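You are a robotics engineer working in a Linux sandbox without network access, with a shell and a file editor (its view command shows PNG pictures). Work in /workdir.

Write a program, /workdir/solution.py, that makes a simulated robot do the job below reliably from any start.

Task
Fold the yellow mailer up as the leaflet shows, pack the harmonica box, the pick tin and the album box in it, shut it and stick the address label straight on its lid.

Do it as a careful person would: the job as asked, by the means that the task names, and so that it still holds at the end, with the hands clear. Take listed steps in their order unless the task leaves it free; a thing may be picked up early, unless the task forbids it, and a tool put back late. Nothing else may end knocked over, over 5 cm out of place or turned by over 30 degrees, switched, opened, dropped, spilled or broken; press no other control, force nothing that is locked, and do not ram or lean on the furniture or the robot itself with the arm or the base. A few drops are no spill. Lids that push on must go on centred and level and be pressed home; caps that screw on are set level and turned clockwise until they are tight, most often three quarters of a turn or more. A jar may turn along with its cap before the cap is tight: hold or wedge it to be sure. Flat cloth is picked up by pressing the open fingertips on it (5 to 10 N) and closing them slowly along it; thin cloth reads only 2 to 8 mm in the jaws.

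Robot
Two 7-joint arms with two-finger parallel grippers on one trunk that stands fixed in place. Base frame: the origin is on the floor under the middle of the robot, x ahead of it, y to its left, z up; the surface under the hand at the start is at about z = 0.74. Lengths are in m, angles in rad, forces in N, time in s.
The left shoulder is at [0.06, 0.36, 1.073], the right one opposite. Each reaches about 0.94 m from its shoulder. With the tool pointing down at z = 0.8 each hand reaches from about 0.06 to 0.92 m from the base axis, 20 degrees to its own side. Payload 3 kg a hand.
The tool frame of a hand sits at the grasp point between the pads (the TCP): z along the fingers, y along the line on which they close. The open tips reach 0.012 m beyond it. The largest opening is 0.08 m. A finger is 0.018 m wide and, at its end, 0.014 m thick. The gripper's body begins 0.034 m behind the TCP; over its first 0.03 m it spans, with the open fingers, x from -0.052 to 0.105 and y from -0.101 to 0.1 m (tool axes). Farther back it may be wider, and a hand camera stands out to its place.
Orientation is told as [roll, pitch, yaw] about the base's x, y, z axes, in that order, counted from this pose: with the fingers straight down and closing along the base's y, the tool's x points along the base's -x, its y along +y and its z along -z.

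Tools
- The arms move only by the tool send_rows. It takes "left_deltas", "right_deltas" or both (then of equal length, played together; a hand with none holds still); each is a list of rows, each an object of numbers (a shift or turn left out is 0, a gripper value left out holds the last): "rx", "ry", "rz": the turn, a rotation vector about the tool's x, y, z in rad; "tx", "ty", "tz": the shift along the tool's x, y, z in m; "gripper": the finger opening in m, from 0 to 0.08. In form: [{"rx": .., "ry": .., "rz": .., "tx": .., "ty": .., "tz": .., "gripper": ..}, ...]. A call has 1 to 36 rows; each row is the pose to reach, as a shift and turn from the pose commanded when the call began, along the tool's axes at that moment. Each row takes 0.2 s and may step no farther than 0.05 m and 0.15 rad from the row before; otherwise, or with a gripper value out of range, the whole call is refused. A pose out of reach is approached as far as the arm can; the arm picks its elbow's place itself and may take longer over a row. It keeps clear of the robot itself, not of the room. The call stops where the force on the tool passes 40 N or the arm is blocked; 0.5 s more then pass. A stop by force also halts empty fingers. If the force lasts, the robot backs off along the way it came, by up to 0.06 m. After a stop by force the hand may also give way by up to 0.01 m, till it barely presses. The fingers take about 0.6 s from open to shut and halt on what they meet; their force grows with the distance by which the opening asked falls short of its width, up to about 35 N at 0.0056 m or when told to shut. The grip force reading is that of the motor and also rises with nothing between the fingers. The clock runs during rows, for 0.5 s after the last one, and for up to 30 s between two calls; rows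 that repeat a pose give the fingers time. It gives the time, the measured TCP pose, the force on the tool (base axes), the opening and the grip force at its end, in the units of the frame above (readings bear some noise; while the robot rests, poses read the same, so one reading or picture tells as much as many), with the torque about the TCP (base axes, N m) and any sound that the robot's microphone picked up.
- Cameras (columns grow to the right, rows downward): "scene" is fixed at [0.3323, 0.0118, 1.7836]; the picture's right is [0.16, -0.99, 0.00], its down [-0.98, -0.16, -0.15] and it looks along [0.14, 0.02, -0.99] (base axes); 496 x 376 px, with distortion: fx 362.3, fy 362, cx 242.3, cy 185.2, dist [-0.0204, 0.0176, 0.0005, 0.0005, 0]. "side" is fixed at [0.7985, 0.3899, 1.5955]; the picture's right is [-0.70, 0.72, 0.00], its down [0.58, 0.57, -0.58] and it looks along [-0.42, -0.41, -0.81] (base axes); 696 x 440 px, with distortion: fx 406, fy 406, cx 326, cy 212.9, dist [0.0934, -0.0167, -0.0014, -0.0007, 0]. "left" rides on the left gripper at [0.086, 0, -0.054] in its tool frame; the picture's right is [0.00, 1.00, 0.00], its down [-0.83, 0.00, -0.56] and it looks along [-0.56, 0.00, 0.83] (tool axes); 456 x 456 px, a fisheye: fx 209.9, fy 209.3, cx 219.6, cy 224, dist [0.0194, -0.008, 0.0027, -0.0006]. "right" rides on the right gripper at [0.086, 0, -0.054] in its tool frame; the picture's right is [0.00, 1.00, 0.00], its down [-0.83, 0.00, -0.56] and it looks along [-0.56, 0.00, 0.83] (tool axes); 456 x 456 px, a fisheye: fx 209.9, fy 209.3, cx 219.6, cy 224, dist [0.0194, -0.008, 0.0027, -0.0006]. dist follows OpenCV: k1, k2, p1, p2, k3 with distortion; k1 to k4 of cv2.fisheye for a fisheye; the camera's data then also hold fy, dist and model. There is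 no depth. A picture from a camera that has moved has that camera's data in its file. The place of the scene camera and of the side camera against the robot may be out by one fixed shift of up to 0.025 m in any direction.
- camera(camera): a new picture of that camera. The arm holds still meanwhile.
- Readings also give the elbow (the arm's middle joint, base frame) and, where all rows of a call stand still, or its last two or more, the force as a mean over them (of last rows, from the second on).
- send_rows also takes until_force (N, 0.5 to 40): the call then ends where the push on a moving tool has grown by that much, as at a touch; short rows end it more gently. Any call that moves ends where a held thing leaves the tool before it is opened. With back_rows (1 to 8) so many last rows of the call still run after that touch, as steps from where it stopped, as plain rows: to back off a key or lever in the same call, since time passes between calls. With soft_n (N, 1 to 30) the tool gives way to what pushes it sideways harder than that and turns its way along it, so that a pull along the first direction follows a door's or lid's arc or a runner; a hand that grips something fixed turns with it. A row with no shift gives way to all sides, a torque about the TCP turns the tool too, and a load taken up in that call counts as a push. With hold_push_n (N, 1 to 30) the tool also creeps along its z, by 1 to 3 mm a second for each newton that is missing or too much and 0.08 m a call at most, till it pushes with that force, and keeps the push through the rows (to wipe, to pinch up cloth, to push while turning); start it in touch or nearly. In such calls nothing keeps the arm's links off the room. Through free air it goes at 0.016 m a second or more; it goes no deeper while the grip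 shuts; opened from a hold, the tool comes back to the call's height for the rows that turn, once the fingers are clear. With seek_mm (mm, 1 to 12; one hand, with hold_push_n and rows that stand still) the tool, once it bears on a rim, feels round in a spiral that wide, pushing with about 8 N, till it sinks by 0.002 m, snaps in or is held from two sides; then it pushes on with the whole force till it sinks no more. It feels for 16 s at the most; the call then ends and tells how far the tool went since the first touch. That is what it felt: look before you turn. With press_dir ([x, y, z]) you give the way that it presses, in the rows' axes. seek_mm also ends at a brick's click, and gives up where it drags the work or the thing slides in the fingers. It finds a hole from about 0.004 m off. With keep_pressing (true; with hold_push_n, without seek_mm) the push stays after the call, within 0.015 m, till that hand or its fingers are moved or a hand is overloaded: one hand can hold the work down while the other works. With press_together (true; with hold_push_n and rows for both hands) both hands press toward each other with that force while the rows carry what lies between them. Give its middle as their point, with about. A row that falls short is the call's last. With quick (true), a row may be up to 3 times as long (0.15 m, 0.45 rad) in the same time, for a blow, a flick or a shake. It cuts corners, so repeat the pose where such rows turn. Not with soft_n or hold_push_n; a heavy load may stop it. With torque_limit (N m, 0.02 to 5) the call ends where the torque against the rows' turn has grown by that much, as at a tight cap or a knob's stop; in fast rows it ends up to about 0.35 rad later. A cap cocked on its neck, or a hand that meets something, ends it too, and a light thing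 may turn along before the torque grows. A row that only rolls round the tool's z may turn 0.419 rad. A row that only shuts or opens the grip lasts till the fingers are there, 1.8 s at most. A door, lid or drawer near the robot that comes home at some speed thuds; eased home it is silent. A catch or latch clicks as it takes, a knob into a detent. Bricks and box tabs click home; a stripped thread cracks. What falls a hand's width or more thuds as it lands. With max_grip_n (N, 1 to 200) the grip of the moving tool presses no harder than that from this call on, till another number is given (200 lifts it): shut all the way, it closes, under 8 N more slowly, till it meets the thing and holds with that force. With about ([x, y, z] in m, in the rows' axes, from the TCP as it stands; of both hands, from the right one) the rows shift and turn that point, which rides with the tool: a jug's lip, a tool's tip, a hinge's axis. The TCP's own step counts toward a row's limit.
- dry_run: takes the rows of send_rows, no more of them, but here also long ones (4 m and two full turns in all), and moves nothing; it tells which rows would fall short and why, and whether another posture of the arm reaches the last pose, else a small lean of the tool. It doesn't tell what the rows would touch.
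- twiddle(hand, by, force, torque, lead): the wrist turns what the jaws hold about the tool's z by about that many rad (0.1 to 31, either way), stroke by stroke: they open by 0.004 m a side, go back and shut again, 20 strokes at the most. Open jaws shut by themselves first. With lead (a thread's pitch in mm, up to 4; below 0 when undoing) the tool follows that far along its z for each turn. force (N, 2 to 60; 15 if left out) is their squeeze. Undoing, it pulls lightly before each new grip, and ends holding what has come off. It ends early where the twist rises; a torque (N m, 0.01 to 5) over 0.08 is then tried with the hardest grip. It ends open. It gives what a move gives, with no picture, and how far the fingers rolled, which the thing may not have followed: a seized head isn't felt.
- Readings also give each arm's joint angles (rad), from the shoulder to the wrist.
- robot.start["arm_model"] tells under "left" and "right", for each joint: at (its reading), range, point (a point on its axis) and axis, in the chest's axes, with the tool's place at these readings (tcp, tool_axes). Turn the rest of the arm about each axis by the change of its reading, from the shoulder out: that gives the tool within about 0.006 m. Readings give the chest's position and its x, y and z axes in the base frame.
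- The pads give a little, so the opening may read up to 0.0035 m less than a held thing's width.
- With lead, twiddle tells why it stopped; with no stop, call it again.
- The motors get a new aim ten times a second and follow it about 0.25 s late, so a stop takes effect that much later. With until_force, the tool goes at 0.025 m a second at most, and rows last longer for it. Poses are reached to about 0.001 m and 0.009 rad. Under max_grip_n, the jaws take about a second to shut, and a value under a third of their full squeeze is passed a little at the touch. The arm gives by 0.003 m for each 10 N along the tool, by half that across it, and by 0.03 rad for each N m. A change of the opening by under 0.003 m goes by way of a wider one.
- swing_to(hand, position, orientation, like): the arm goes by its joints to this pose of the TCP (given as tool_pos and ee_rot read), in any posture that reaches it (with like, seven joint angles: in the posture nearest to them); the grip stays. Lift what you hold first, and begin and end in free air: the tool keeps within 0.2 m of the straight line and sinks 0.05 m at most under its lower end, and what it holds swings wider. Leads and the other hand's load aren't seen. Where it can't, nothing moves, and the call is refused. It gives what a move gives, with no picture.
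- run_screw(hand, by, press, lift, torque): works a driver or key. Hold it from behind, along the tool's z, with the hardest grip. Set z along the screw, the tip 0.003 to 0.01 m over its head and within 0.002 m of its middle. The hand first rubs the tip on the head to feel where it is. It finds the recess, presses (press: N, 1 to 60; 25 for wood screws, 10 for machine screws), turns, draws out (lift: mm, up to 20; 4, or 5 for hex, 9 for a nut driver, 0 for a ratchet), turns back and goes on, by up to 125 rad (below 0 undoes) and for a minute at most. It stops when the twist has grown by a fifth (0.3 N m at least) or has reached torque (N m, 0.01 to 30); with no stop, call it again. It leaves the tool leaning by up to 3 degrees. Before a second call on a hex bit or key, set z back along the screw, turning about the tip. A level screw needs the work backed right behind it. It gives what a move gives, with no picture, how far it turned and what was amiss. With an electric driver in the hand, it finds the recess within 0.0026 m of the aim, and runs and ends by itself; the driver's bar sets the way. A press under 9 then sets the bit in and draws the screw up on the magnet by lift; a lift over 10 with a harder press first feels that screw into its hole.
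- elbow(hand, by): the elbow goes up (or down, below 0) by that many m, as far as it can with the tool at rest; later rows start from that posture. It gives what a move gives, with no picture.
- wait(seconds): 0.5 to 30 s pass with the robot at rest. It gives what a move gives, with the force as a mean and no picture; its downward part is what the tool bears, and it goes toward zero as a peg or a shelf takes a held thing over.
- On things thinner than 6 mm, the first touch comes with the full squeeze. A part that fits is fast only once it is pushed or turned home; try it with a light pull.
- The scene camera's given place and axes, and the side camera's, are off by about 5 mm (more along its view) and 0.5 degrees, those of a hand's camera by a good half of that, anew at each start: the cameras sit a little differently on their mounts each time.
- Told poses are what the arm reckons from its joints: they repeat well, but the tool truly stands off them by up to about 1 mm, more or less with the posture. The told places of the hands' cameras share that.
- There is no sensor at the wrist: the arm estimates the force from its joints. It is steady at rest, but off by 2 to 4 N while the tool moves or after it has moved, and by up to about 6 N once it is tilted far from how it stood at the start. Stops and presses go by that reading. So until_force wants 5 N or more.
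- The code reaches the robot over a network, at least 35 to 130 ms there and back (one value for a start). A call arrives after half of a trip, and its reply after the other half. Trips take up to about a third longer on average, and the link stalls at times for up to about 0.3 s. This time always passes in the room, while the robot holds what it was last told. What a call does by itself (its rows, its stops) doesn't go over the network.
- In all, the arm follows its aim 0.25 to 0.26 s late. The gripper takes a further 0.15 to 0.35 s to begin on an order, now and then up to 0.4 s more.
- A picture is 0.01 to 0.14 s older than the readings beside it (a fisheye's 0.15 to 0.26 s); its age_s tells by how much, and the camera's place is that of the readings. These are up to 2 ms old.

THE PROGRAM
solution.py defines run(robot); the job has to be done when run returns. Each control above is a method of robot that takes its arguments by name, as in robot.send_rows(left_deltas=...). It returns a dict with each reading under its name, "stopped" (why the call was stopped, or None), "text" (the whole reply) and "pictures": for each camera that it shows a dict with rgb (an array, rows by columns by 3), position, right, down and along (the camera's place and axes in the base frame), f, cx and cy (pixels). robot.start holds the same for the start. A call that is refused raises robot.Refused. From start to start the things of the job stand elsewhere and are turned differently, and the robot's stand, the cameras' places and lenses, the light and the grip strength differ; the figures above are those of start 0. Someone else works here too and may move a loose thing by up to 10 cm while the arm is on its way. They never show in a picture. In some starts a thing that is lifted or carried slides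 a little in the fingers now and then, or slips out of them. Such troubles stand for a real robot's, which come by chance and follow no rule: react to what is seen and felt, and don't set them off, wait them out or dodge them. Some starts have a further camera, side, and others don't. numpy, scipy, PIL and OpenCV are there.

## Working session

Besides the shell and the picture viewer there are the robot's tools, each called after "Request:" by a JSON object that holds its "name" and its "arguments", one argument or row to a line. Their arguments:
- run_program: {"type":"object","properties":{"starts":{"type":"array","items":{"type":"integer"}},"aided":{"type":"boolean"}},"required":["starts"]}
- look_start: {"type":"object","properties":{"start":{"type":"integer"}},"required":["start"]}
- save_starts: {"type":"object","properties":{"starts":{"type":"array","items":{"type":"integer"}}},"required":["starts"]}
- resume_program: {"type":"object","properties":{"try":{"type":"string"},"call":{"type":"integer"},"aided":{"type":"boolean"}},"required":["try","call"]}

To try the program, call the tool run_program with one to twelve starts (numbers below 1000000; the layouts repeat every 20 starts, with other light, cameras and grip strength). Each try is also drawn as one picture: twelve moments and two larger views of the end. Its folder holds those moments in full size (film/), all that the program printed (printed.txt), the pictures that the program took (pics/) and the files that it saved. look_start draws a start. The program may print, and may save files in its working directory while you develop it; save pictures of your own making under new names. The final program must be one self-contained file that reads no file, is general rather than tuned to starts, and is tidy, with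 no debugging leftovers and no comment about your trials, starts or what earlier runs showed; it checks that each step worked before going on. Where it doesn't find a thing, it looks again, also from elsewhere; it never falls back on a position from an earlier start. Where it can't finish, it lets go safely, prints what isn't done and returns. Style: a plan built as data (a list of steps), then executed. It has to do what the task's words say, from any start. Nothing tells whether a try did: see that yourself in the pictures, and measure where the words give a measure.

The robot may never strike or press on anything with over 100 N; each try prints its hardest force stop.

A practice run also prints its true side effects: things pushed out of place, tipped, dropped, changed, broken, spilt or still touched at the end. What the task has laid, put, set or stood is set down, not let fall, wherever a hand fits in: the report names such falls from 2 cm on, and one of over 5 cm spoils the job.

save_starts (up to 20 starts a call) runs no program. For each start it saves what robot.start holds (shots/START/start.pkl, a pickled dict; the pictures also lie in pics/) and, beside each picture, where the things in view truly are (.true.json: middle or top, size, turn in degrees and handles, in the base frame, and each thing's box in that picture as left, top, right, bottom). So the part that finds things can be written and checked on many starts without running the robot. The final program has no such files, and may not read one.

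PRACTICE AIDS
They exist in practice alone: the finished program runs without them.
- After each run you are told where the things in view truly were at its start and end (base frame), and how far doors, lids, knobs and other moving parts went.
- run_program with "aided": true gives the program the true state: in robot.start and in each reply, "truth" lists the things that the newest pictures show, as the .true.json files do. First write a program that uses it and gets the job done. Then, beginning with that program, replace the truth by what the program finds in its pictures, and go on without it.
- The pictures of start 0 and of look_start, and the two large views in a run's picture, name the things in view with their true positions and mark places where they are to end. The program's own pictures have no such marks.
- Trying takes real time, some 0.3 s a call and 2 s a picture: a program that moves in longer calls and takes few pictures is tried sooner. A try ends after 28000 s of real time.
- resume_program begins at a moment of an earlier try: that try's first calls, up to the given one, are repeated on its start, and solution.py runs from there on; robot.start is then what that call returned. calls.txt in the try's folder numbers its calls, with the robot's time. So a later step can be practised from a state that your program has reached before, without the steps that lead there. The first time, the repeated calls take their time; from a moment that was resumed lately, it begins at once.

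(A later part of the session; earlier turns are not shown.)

View /workdir/v/m.png

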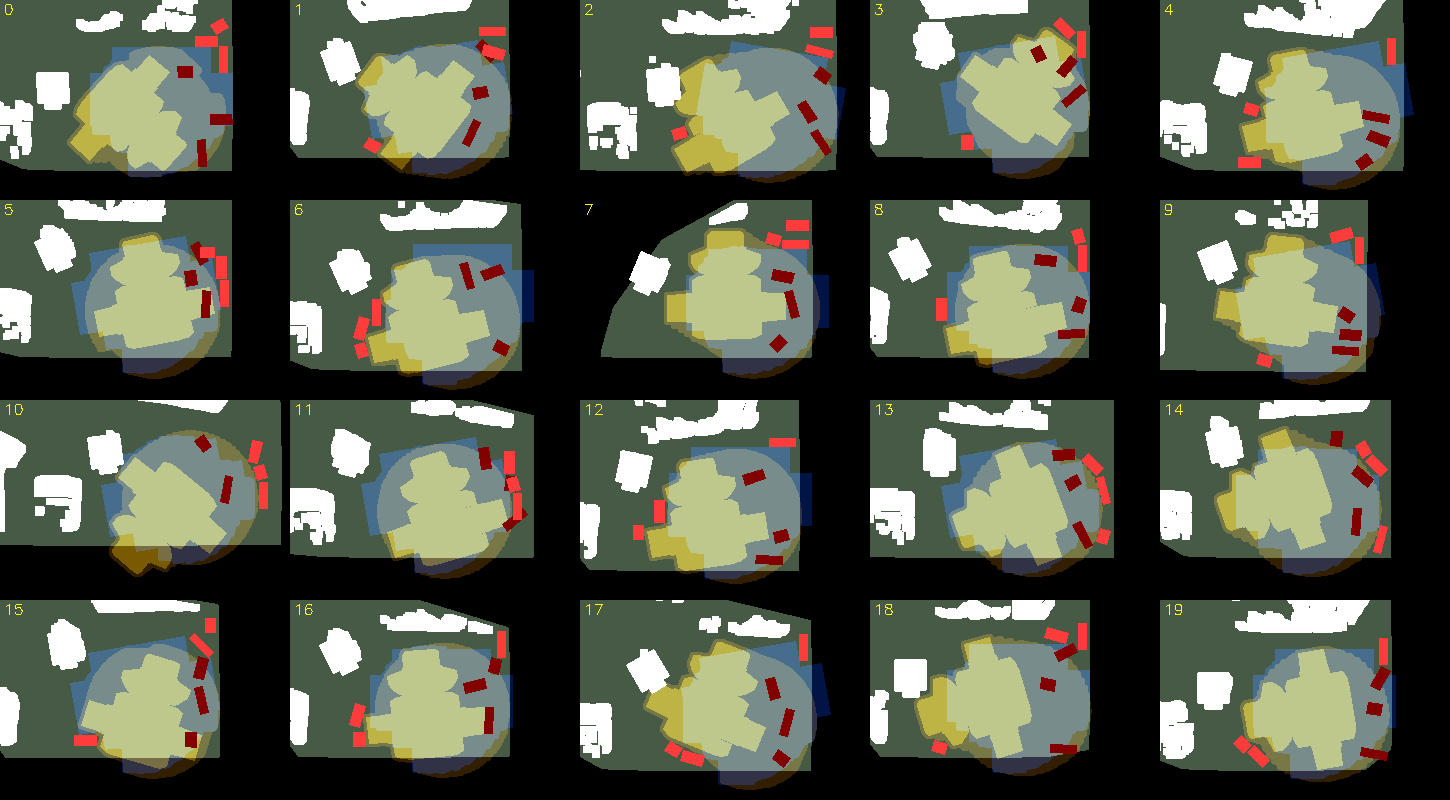

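```bash
cd /workdir && ls && wc -l p/*.py && cat build.sh
```

```text
arm.py
barm.py
build.sh
camt.py
data.py
go.sh
kin.py
last.sh
lg.sh
mont.py
p
pics
runs
shots
sim.py
solution.py
src
start0
tools_truth.py
v
vis.py
  231 p/1_geom.py
  269 p/2_see.py
  127 p/3_arms.py
   95 p/4_room.py
  102 p/5_job.py
  354 p/6_fold.py
  109 p/7_pack.py
   72 p/9_plan.py
 1359 total
#!/bin/bash
# build.sh [extra files] : p/*.py (+ extra) -> solution.py
cd /workdir; cat p/[0-9]_*.py "$@" > solution.py
```

```bash
cd /workdir && cat p/1_geom.py p/2_see.py
```

```text
"""Fold the yellow mailer, pack three things in it, shut it and stick the label on its lid.

Lengths are in mm and angles in degrees; heights count from the table top.
The mailer's frame sits under the middle of its base, with y toward the lid's hinge.
"""
import re
from collections import namedtuple
from functools import partial

import cv2
import numpy as np
from scipy.optimize import least_squares
from scipy.spatial.transform import Rotation

LEFT, RIGHT = HANDS = ("left", "right")
OTHER = {LEFT: RIGHT, RIGHT: LEFT}
SIDE = {LEFT: 1, RIGHT: -1}
TABLE = np.array([0.0, 0.0, 740.0])


class Setback(Exception):
    """A step did not go as it should."""


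def need(condition, trouble):
    if not condition:
        raise Setback(trouble)


# ---------------------------------------------------------------- poses

Pose = namedtuple("Pose", "point axes opening", defaults=[None])
TCP, TIP = (0, 0, 0), (0, 0, 12)
FLIP_X, FLIP_Y = np.diag([-1.0, 1, 1]), np.diag([1.0, -1, 1])


def cos_sin(angle):
    return np.cos(np.radians(angle)), np.sin(np.radians(angle))


def wrap(angle, period=360):
    return (angle + period / 2) % period - period / 2


def rx(angle):
    c, s = cos_sin(angle)
    return np.array([[1, 0, 0], [0, c, -s], [0, s, c]])


def ry(angle):
    c, s = cos_sin(angle)
    return np.array([[c, 0, s], [0, 1, 0], [-s, 0, c]])


def rz(angle):
    c, s = cos_sin(angle)
    return np.array([[c, -s, 0], [s, c, 0], [0, 0, 1]])


def down(azimuth):
    """Tool axes with the fingers straight down and the hand camera toward this azimuth."""
    return rz(azimuth) @ np.diag([1.0, -1, -1])


class Frame:
    """A level frame on the table. In a mirrored one, a motion serves the other side."""

    def __init__(self, x, y, yaw, mirrored=False):
        self.x, self.y, self.yaw, self.mirrored = x, y, yaw, mirrored
        self.origin = np.array([x, y, 0.0])
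        self.axes = rz(yaw) @ FLIP_X if mirrored else rz(yaw)

    @classmethod
    def of(cls, state):
        return cls(state["x"], state["y"], state["yaw"])

    def mirror(self, mirrored=True):
        return Frame(self.x, self.y, self.yaw, mirrored)

    def world(self, points):
        return np.asarray(points, float) @ self.axes.T + self.origin

    def local(self, points):
        return (np.asarray(points, float) - self.origin) @ self.axes

    def __call__(self, point, axes, at=TIP, opening=None):
        """The pose that puts the tool's point `at` on a point of this frame."""
        flip = FLIP_Y if self.mirrored else np.eye(3)
        return Pose(self.world(point - axes @ np.array(at, float)), self.axes @ axes @ flip, opening)

    def toward(self, goal, part, pivot=(0, 0, 0)):
        """The frame part of the way to goal, with the pivot on a straight line."""
        yaw = self.yaw + part * wrap(goal.yaw - self.yaw)
        point = (1 - part) * self.world(pivot) + part * goal.world(pivot)
        return Frame(*(point - rz(yaw) @ pivot)[:2], yaw, self.mirrored)


# ---------------------------------------------------------------- shapes

def rectangle(x0, x1, y0, y1):
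    return [(x0, y0), (x1, y0), (x1, y1), (x0, y1)]


def symmetric(half):
    """An outline from its half at positive x."""
    return half + [(-x, y) for x, y in reversed(half)]


def block(xs, ys, zs, step=12):
    """Points that fill a block."""
    spans = [np.linspace(a, b, int(abs(b - a) / step) + 2) for a, b in (xs, ys, zs)]
    return np.stack(np.meshgrid(*spans), -1).reshape(-1, 3)


class Plate:
    """A convex plate that may fold on its parent; folds lists the edges that are creases."""

    def __init__(self, corners, folds=(), parent=None, hinge=(0, 0), turn=None, step=7):
        self.corners, self.folds, self.parent, self.turn = corners, folds, parent, turn
        self.hinge = np.array([*hinge, 0.0])
        starts = np.c_[corners, np.zeros(len(corners))]
        runs = np.roll(starts, -1, 0) - starts
        lengths = np.linalg.norm(runs, axis=1)
        normals = np.cross(runs, [0, 0, 1]) / lengths[:, None]
        self.normals = normals * np.sign(normals[0] @ (starts[0] - starts.mean(0)))
        self.limits = (self.normals * starts).sum(1)
        counts = np.ceil(lengths / step).astype(int)
        edge = np.repeat(np.arange(len(corners)), counts)
        along = np.concatenate([(np.arange(n) + 0.5) / n for n in counts])
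        self.rim = starts[edge] + along[:, None] * runs[edge]
        self.outward, self.creased = self.normals[edge], np.isin(edge, folds)


class Shape:
    """Hinged plates of one thickness. A state holds x, y, z, yaw and the plates' angles."""

    def __init__(self, plates, thickness, tint, solid=False):
        self.plates, self.half, self.tint, self.solid = plates, thickness / 2, tint, solid
        self.creased = np.concatenate([p.creased for p in plates.values()])

    def placed(self, state):
        """The origin and axes of each plate's middle plane."""
        axes = rz(state["yaw"]) @ rx(state.get("pitch", 0)) @ ry(state.get("roll", 0))
        places = {None: (np.array([state["x"], state["y"], state.get("z", 0) + self.half]), axes)}
        for name, plate in self.plates.items():
            origin, axes = places[plate.parent]
            turned = axes @ plate.turn(state[name]) if state.get(name) else axes
            places[name] = origin + (axes - turned) @ plate.hinge, turned
        del places[None]
        return places

    def rims(self, state):
        return [self.plates[name].rim @ axes.T + origin for name, (origin, axes) in self.placed(state).items()]

    def first_hit(self, places, eye, points):
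        """How far behind each point the ray from the eye first meets a plate."""
        rays = points - eye
        nearest = np.full(len(points), np.inf)
        for name, (origin, axes) in places.items():
            plate, start, run = self.plates[name], (eye - origin) @ axes, rays @ axes
            part = -start[2] / (run[:, 2] + 1e-9)
            inside = ((start + part[:, None] * run) @ plate.normals.T < plate.limits).all(1)
            nearest = np.where(inside & (part > 0), np.minimum(nearest, part), nearest)
        return (nearest - 1) * np.linalg.norm(rays, axis=1)

    def edges(self, state, eye):
        """For each rim point: whether the colour visibly ends there, where exactly, and toward where."""
        places = self.placed(state)
        rim = np.vstack(self.rims(state))
        outward = np.vstack([p.outward @ places[n][1].T for n, p in self.plates.items()])
        face = np.vstack([np.tile(places[n][1][:, 2], (len(p.rim), 1)) for n, p in self.plates.items()])
        sight = (eye - rim) / np.linalg.norm(eye - rim, axis=1, keepdims=True)
        face *= np.sign((face * sight).sum(1, keepdims=True))
        facing, edgewise = (face * sight).sum(1, keepdims=True), (outward * sight).sum(1, keepdims=True)
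        across = (facing * outward - edgewise * face) / np.hypot(facing, edgewise)
        if self.solid:
            return np.ones(len(rim), bool), -np.sign(edgewise) * face * self.half, across
        offset = self.half * np.where(self.creased[:, None], across, face)
        bare = self.first_hit(places, eye, rim + offset - across) > -2
        behind = self.first_hit(places, eye, rim + offset + 4.5 * across)
        cut_shows = ~self.creased & (edgewise[:, 0] > 0.5) & (behind > 12)
        return bare & (facing[:, 0] > 0.12) & (np.isinf(behind) | cut_shows), offset, across


def mailer_plates():
    plates = {
        "base": Plate(rectangle(-88, 88, -56.5, 56.5), range(4)),
        "front": Plate(rectangle(-85, 85, -127.5, -56.5), (1, 2, 3), "base", (0, -56.5), lambda a: rx(-a)),
        "back": Plate(rectangle(-85, 85, 56.5, 127.5), range(4), "base", (0, 56.5), rx),
        "lid": Plate(rectangle(-77, 77, 127.5, 237), range(4), "back", (0, 127.5), rx),
        "flap": Plate(symmetric([(72, 237), (72, 287), (66, 297.5), (55, 301.5)]), [7], "lid", (0, 237), rx),
    }
    ear = [(85, 60), (137, 60), (137, 110.5), (112, 124), (85, 126)]
    wing = [(77, 130), (95, 134), (110, 143), (125, 157), (138.5, 176), (138.5, 209), (77, 230)]
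    for side, sign in ((LEFT, -1), (RIGHT, 1)):
        for name, corners, folds, parent in (
                ("front ear", [(x, -y) for x, y in ear], [4], "front"),
                ("back ear", ear, [4], "back"),
                ("outer", rectangle(88, 159.3, -58, 58), (1, 3), "base"),
                ("top", rectangle(159.3, 166.2, -54, 54), (1, 3), f"{side} outer"),
                ("inner", [(166.2, -54), (236, -52), (236, 52), (166.2, 54)], [3], f"{side} top"),
                ("wing", wing, [6], "lid")):
            corners = [(sign * x, y) for x, y in corners]
            plates[f"{side} {name}"] = Plate(corners, folds, parent, corners[0], lambda a, s=sign: ry(-s * a))
    return plates


def yellowness(rgb):
    return rgb @ np.float32([0, 1, -1.25])


def redness(rgb):
    """Nil on the table and on the card, in light and shade alike, and high on the things to pack."""
    return rgb @ np.float32([230, -352, 145]) / (rgb.sum(-1) + 45)


def whiteness(rgb):
    return rgb[..., 2]


Item = namedtuple("Item", "length width height colour")
ITEMS = {"pick tin": Item(57, 44, 16, "orange"),
         "album box": Item(85, 40, 16, "purple"),
         "harmonica box": Item(106, 32, 20, "red")}
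MAILER = Shape(mailer_plates(), 3, yellowness)
LABEL = Shape({"label": Plate(rectangle(-31.5, 31.5, -44.7, 44.7), step=3)}, 0, whiteness, solid=True)
SHAPES = {name: Shape({name: Plate(rectangle(-l / 2, l / 2, -w / 2, w / 2), step=3)}, h, redness, solid=True)
          for name, (l, w, h, _) in ITEMS.items()}
FEEDER_TOP = 75
FEEDER = rectangle(-60, 60, -20, 98)


# ---------------------------------------------------------------- seeing

CELL = 4
MAP_CORNER = np.array([40.0, -720.0])
MAP = np.stack(np.mgrid[:240, :360], -1) * CELL + MAP_CORNER


class View:
    """A picture of a hand camera. Its mount is a small shift and turn that corrects the told place."""

    def __init__(self, hand, picture, tool, mount):
        self.hand, self.lens = hand, picture
        self.told_eye = 1000 * np.array(picture["position"]) - TABLE
        self.told_axes = np.array([picture[key] for key in ("right", "down", "along")]).T
        self.set_mount(mount)
        self.rgb = cv2.GaussianBlur(np.asarray(picture["rgb"], np.float32), (0, 0), 0.8)
        self.valid = self.unhidden(tool)
        self.colours = self.classify()
        self.card = (1.3 * self.colours["yellow"] - 0.7 * self.colours["table"] - 0.3 * self.valid)[::2, ::2]

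    def set_mount(self, mount):
        self.eye = self.told_eye + self.told_axes @ mount[:3]
        self.axes = self.told_axes @ Rotation.from_rotvec(np.radians(mount[3:])).as_matrix()

    def spread(self, angle):
        return angle * np.polyval([*self.lens["dist"][::-1], 1], angle ** 2)

    def unhidden(self, tool):
        """The pixels inside the lens's circle that the camera's own hand leaves free."""
        rows, columns = np.indices(self.rgb.shape[:2])
        x, y = (columns - self.lens["cx"]) / self.lens["f"], (rows - self.lens["cy"]) / self.lens["fy"]
        radius, angles = np.hypot(x, y) + 1e-9, np.linspace(0, 1.7, 50)
        angle = np.interp(radius, self.spread(angles), angles)
        rays = np.dstack([x, y, radius / np.tan(angle)]) @ self.axes.T @ tool.axes
        eye = (self.eye - tool.point) @ tool.axes
        free = radius * self.lens["f"] < 0.49 * len(rows)
        for plane in (21, 10, 0, -10):
            hits = eye + rays * (plane - eye[0]) / np.minimum(rays[..., :1], -1e-6)
            out, depth = np.abs(hits[..., 1]) - tool.opening / 2, hits[..., 2]
            finger = (depth < 15) & (out > -3) & (out < np.clip(13 - 0.9 * depth, 18, 36))
            free &= (depth > -30) if plane > 10 else ~finger
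        return free

    def classify(self):
        """Masks of the colours, told apart by hue after the cast seen on the table is taken out."""
        red, green, blue = np.moveaxis(np.log(cv2.GaussianBlur(self.rgb, (0, 0), 0.8) + 4), -1, 0)
        a, b = red - green, green - blue
        plain = self.valid & (np.abs(a) < 0.14) & (np.abs(b - 0.25) < 0.25)
        plain = plain if plain.any() else self.valid
        a -= np.clip(np.median(a[plain]), -0.07, 0.07)
        b -= np.clip(np.median(b[plain]) - 0.2, -0.1, 0.1)
        light = blue - np.median(blue[plain])
        masks = {"yellow": (b > 0.8) & (a > 0.1) & (a < 0.25 + 0.16 * b),
                 "orange": (b > 0.5) & (a > 0.3 + 0.16 * b) & (a < 0.3 + 0.5 * b),
                 "red": (a > 0.27 + 0.7 * b) & (b > 0.1 - 0.5 * a) & (b > -0.12),
                 "purple": (a > 0.12) & (b < np.maximum(0.06 - 0.5 * a, -0.15)),
                 "table": (a > -0.13) & (a < 0.02 + 0.3 * b) & (np.abs(b - 0.37) < 0.33) & (np.abs(light + 0.1) < 0.7),
                 "white": np.clip(3 * light - 0.3, 0, 1) * (np.abs(a - 0.12) < 0.13) * (np.abs(b - 0.25) < 0.25),
                 "dark": np.clip(-2 * light, 0, 1) * (np.abs(a) < 0.2) * (b > -0.15)}
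        return {name: mask * self.valid for name, mask in masks.items()}

    def project(self, points):
        x, y, z = np.moveaxis((points - self.eye) @ self.axes, -1, 0)
        radius = np.hypot(x, y) + 1e-9
        scale = self.spread(np.minimum(np.arctan2(radius, z), 1.7)) / radius
        return np.stack([self.lens["cx"] + self.lens["f"] * x * scale,
                         self.lens["cy"] + self.lens["fy"] * y * scale], -1)

    @staticmethod
    def sample(image, pixels):
        return cv2.remap(np.asarray(image, np.float32), np.float32(pixels), None, cv2.INTER_LINEAR)

    def fill(self, outlines, shrink=1):
        mask = np.zeros(self.rgb[::shrink, ::shrink, 0].shape, np.uint8)
        for outline in outlines:
            pixels = np.round(self.project(outline) * 16 / shrink).astype(np.int32)
            cv2.fillPoly(mask, [pixels], 1, shift=4)
        return mask > 0


def from_above(views, colour, height):
    """A map of the share of the views that see this colour on a level plane."""
    points = np.dstack([MAP, np.full(MAP.shape[:2], height)])
    seen, coloured = 0, 0
    for view in views:
        pixels = view.project(points)
        seen += view.sample(view.valid, pixels)
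        coloured += view.sample(view.colours[colour], pixels)
    return coloured / np.maximum(seen, 1)


def stencil(outlines, yaw, radius):
    """Outlines turned by yaw and drawn to the map's scale about its middle cell."""
    cells = int(radius / CELL)
    image = np.zeros((2 * cells + 1,) * 2, np.uint8)
    for outline in outlines:
        corners = np.array(outline, float)[:, :2] @ rz(yaw)[:2, :2].T / CELL + cells
        cv2.fillPoly(image, [np.round(corners[:, ::-1] * 16).astype(np.int32)], 1, shift=4)
    return image.astype(np.float32)


def correlate(image, kernel):
    return cv2.filter2D(image.astype(np.float32), -1, kernel, borderType=cv2.BORDER_CONSTANT)


def match_outline(share, shape, yaws, allowed=1, count=3):
    """The few distinct places where a flat shape best covers a colour that ends around it."""
    outlines = [plate.corners for plate in shape.plates.values()]
    radius = np.linalg.norm(np.vstack(outlines), axis=1).max() + 30
    scores, found = [], []
    for yaw in yaws:
        inside = stencil(outlines, yaw, radius)
        around = cv2.dilate(inside, np.ones((9, 9))) - inside
        scores.append(correlate(share, inside / inside.sum() - around / around.sum()) * allowed)
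    scores = np.array(scores)
    while len(found) < count and scores.max() > 0.2:
        turn, row, column = np.unravel_index(scores.argmax(), scores.shape)
        x, y = MAP[row, column]
        found.append({"x": x, "y": y, "yaw": float(yaws[turn])})
        scores[:, np.linalg.norm(MAP - (x, y), axis=2) < 11] = 0
    return found


Match = namedtuple("Match", "view index offset normal pixel strength")


def match_edges(view, shape, state, reach):
    """Look up to reach pixels across each visible edge for where the shape's colour ends."""
    shows, offset, across = shape.edges(state, view.eye)
    points = np.vstack(shape.rims(state)) + offset
    pixel = view.project(points)
    normal = view.project(points + np.cross(points - view.eye, across) * 1e-3) - pixel
    normal = normal[:, ::-1] * (1, -1) / (np.linalg.norm(normal, axis=1, keepdims=True) + 1e-9)
    shifts = np.arange(-reach - 1.5, reach + 1.6, 0.5)
    line = pixel[:, None] + shifts[:, None] * normal[:, None]
    index = np.flatnonzero(shows & (view.sample(view.valid, line).min(1) > 0.99))
    profile = shape.tint(view.sample(view.rgb, line)[index])
    drop = profile[:, :-4] - profile[:, 4:]
    shifts = shifts[3:-3]
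    peaks = np.where((drop[:, 1:-1] >= drop[:, :-2]) & (drop[:, 1:-1] > drop[:, 2:]), drop[:, 1:-1], 0)
    best = (peaks * np.exp(-0.5 * (shifts / reach) ** 2)).argmax(1)
    rows = np.arange(len(index))
    before, at, after = (drop[rows, best + k] for k in range(3))
    shift = shifts[best] + np.clip(0.25 * (after - before) / np.maximum(2 * at - before - after, 1e-3), -0.5, 0.5)
    strength = np.clip((peaks[rows, best] - 4) / 6, 0, 1)
    return Match(view, index, offset[index], normal[index], pixel[index] + shift[:, None] * normal[index], strength)


def misses(match, rim):
    return ((match.view.project(rim[match.index] + match.offset) - match.pixel) * match.normal).sum(1)


def fit(views, shape, state, spread, reaches=(8, 4, 2.5), mounts=None):
    """Adjust the state's entries named in spread, and the mounts if given, till the edges agree."""
    names = list(spread)
    scale = np.r_[list(spread.values()), [3, 3, 3, 0.4, 0.4, 0.4] * len(mounts or ())]
    start = np.array([state.get(name, 0) for name in names])

    def apply(steps):
        values = steps * scale
        if mounts:
            mounts.update(zip(list(mounts), values[len(names):].reshape(-1, 6)))
            for view in views:
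                view.set_mount(mounts[view.hand])
        return {**state, **dict(zip(names, start + values[:len(names)]))}

    def errors(steps, matches, softness):
        rim = np.vstack(shape.rims(apply(steps)))
        error = np.concatenate([misses(match, rim) for match in matches]) / softness
        weight = np.concatenate([match.strength for match in matches]) * softness
        return np.r_[weight * np.sign(error) * np.sqrt(np.log1p(error ** 2)), steps]

    steps = np.zeros(len(scale))
    for reach in reaches:
        current = apply(steps)
        matches = [match_edges(view, shape, current, reach) for view in views]
        steps = least_squares(errors, steps, args=(matches, reach / 4), method="lm", ftol=1e-4).x
    return apply(steps)


def borne_out(views, shape, state):
    """For each point of the visible edges, how clearly the pictures show an edge there."""
    rim = np.vstack(shape.rims(state))
    matches = [match_edges(view, shape, state, 2.5) for view in views]
    return np.concatenate([match.strength * (np.abs(misses(match, rim)) < 1.5) for match in matches])


def support(views, shape, state):
    found = borne_out(views, shape, state)
    return found.sum() / (len(found) + 4)


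def find_table(views):
    """A map of the table top: the hull of the largest patch of its colour."""
    patches = cv2.morphologyEx(np.uint8(from_above(views, "table", 0) > 0.6), cv2.MORPH_OPEN, np.ones((7, 7)))
    joined = patches | cv2.dilate(np.uint8(from_above(views, "yellow", 0) > 0.5), np.ones((5, 5)))
    _, labels, stats, _ = cv2.connectedComponentsWithStats(joined)
    need(len(stats) > 1, "the table is not in sight")
    cells = np.argwhere((labels == 1 + stats[1:, cv2.CC_STAT_AREA].argmax()) & (patches > 0))
    return cv2.fillConvexPoly(np.zeros_like(patches), cv2.convexHull(np.int32(cells[:, ::-1])), 1)


def best_fit(views, shape, guesses, least=0.55):
    """The guess that the pictures bear out best once it is fitted, or None."""
    states = [fit(views, shape, guess, {"x": 15, "y": 15, "yaw": 10}) for guess in guesses]
    shares = [support(views, shape, state) for state in states]
    return states[np.argmax(shares)] if max(shares, default=0) > least else None


def find_blank(views):
    """The state of the mailer while it lies flat, or None."""
    return best_fit(views, MAILER, match_outline(from_above(views, "yellow", 3), MAILER, range(0, 360, 6)))


def card_covered(views, state):
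    rims = MAILER.rims(state)
    return sum(view.card[view.fill(rims, 2)].sum() for view in views)


def agreement(views, state):
    return card_covered(views, state) + 6 * (borne_out(views, MAILER, state) - 0.5).sum()


def shift_onto_card(views, state):
    """Slide and turn the mailer's outline, in ever finer steps, to where it covers the card best."""
    for size in (48, 24, 12, 6, 3):
        while True:
            moves = [{**state, name: state[name] + sign * size * scale}
                     for name, scale in (("x", 1), ("y", 1), ("yaw", 0.4)) for sign in (1, -1)]
            best = max([state] + moves, key=partial(card_covered, views))
            if best is state:
                break
            state = best
    return state


def track_mailer(views, guesses, loose, soft):
    """The mailer's state near one of the guesses, or None. Loose folds may be anywhere, soft ones a little off."""
    spread = {"x": 15, "y": 15, "yaw": 8, **dict.fromkeys(soft, 3), **dict.fromkeys(loose, 8)}
    states = []
    for state in guesses:
        state = shift_onto_card(views, state)
        for name in loose:
            angles = sorted(range(-72, 145, 4), key=lambda angle: abs(angle - state.get(name, 0)))
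            scores = [agreement(views, {**state, name: angle}) - rank for rank, angle in enumerate(angles)]
            state = {**state, name: angles[np.argmax(scores)]}
        states.append(fit(views, MAILER, shift_onto_card(views, state), spread))
        if support(views, MAILER, states[-1]) > 0.8:
            return states[-1]
    best = max(states, key=partial(agreement, views))
    return best if support(views, MAILER, best) > 0.55 else None


def find_item(views, name, table, z=0):
    """The state of an item that lies flat at about this height, or None."""
    share = from_above(views, ITEMS[name].colour, z + ITEMS[name].height - 4)
    share = cv2.morphologyEx(share, cv2.MORPH_CLOSE, np.ones((5, 5))) * cv2.dilate(table, np.ones((3, 3)))
    guesses = match_outline(share, SHAPES[name], range(0, 180, 10), cv2.erode(table, np.ones((5, 5))))
    return best_fit(views, SHAPES[name], [{**guess, "z": z} for guess in guesses], 0.45)


def find_label(views):
    """The label's state on its dark feeder, which juts it out toward the robot, or None."""
    white, dark = (from_above(views, colour, FEEDER_TOP) for colour in ("white", "dark"))
    white = cv2.morphologyEx(white, cv2.MORPH_CLOSE, np.ones((5, 5)))
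    guesses = match_outline(white, LABEL, range(-180, 0, 8), cv2.blur(dark, (33, 33)) > 0.12, 5)
    return best_fit(views, LABEL, [{**guess, "z": FEEDER_TOP} for guess in guesses], 0.65)
```

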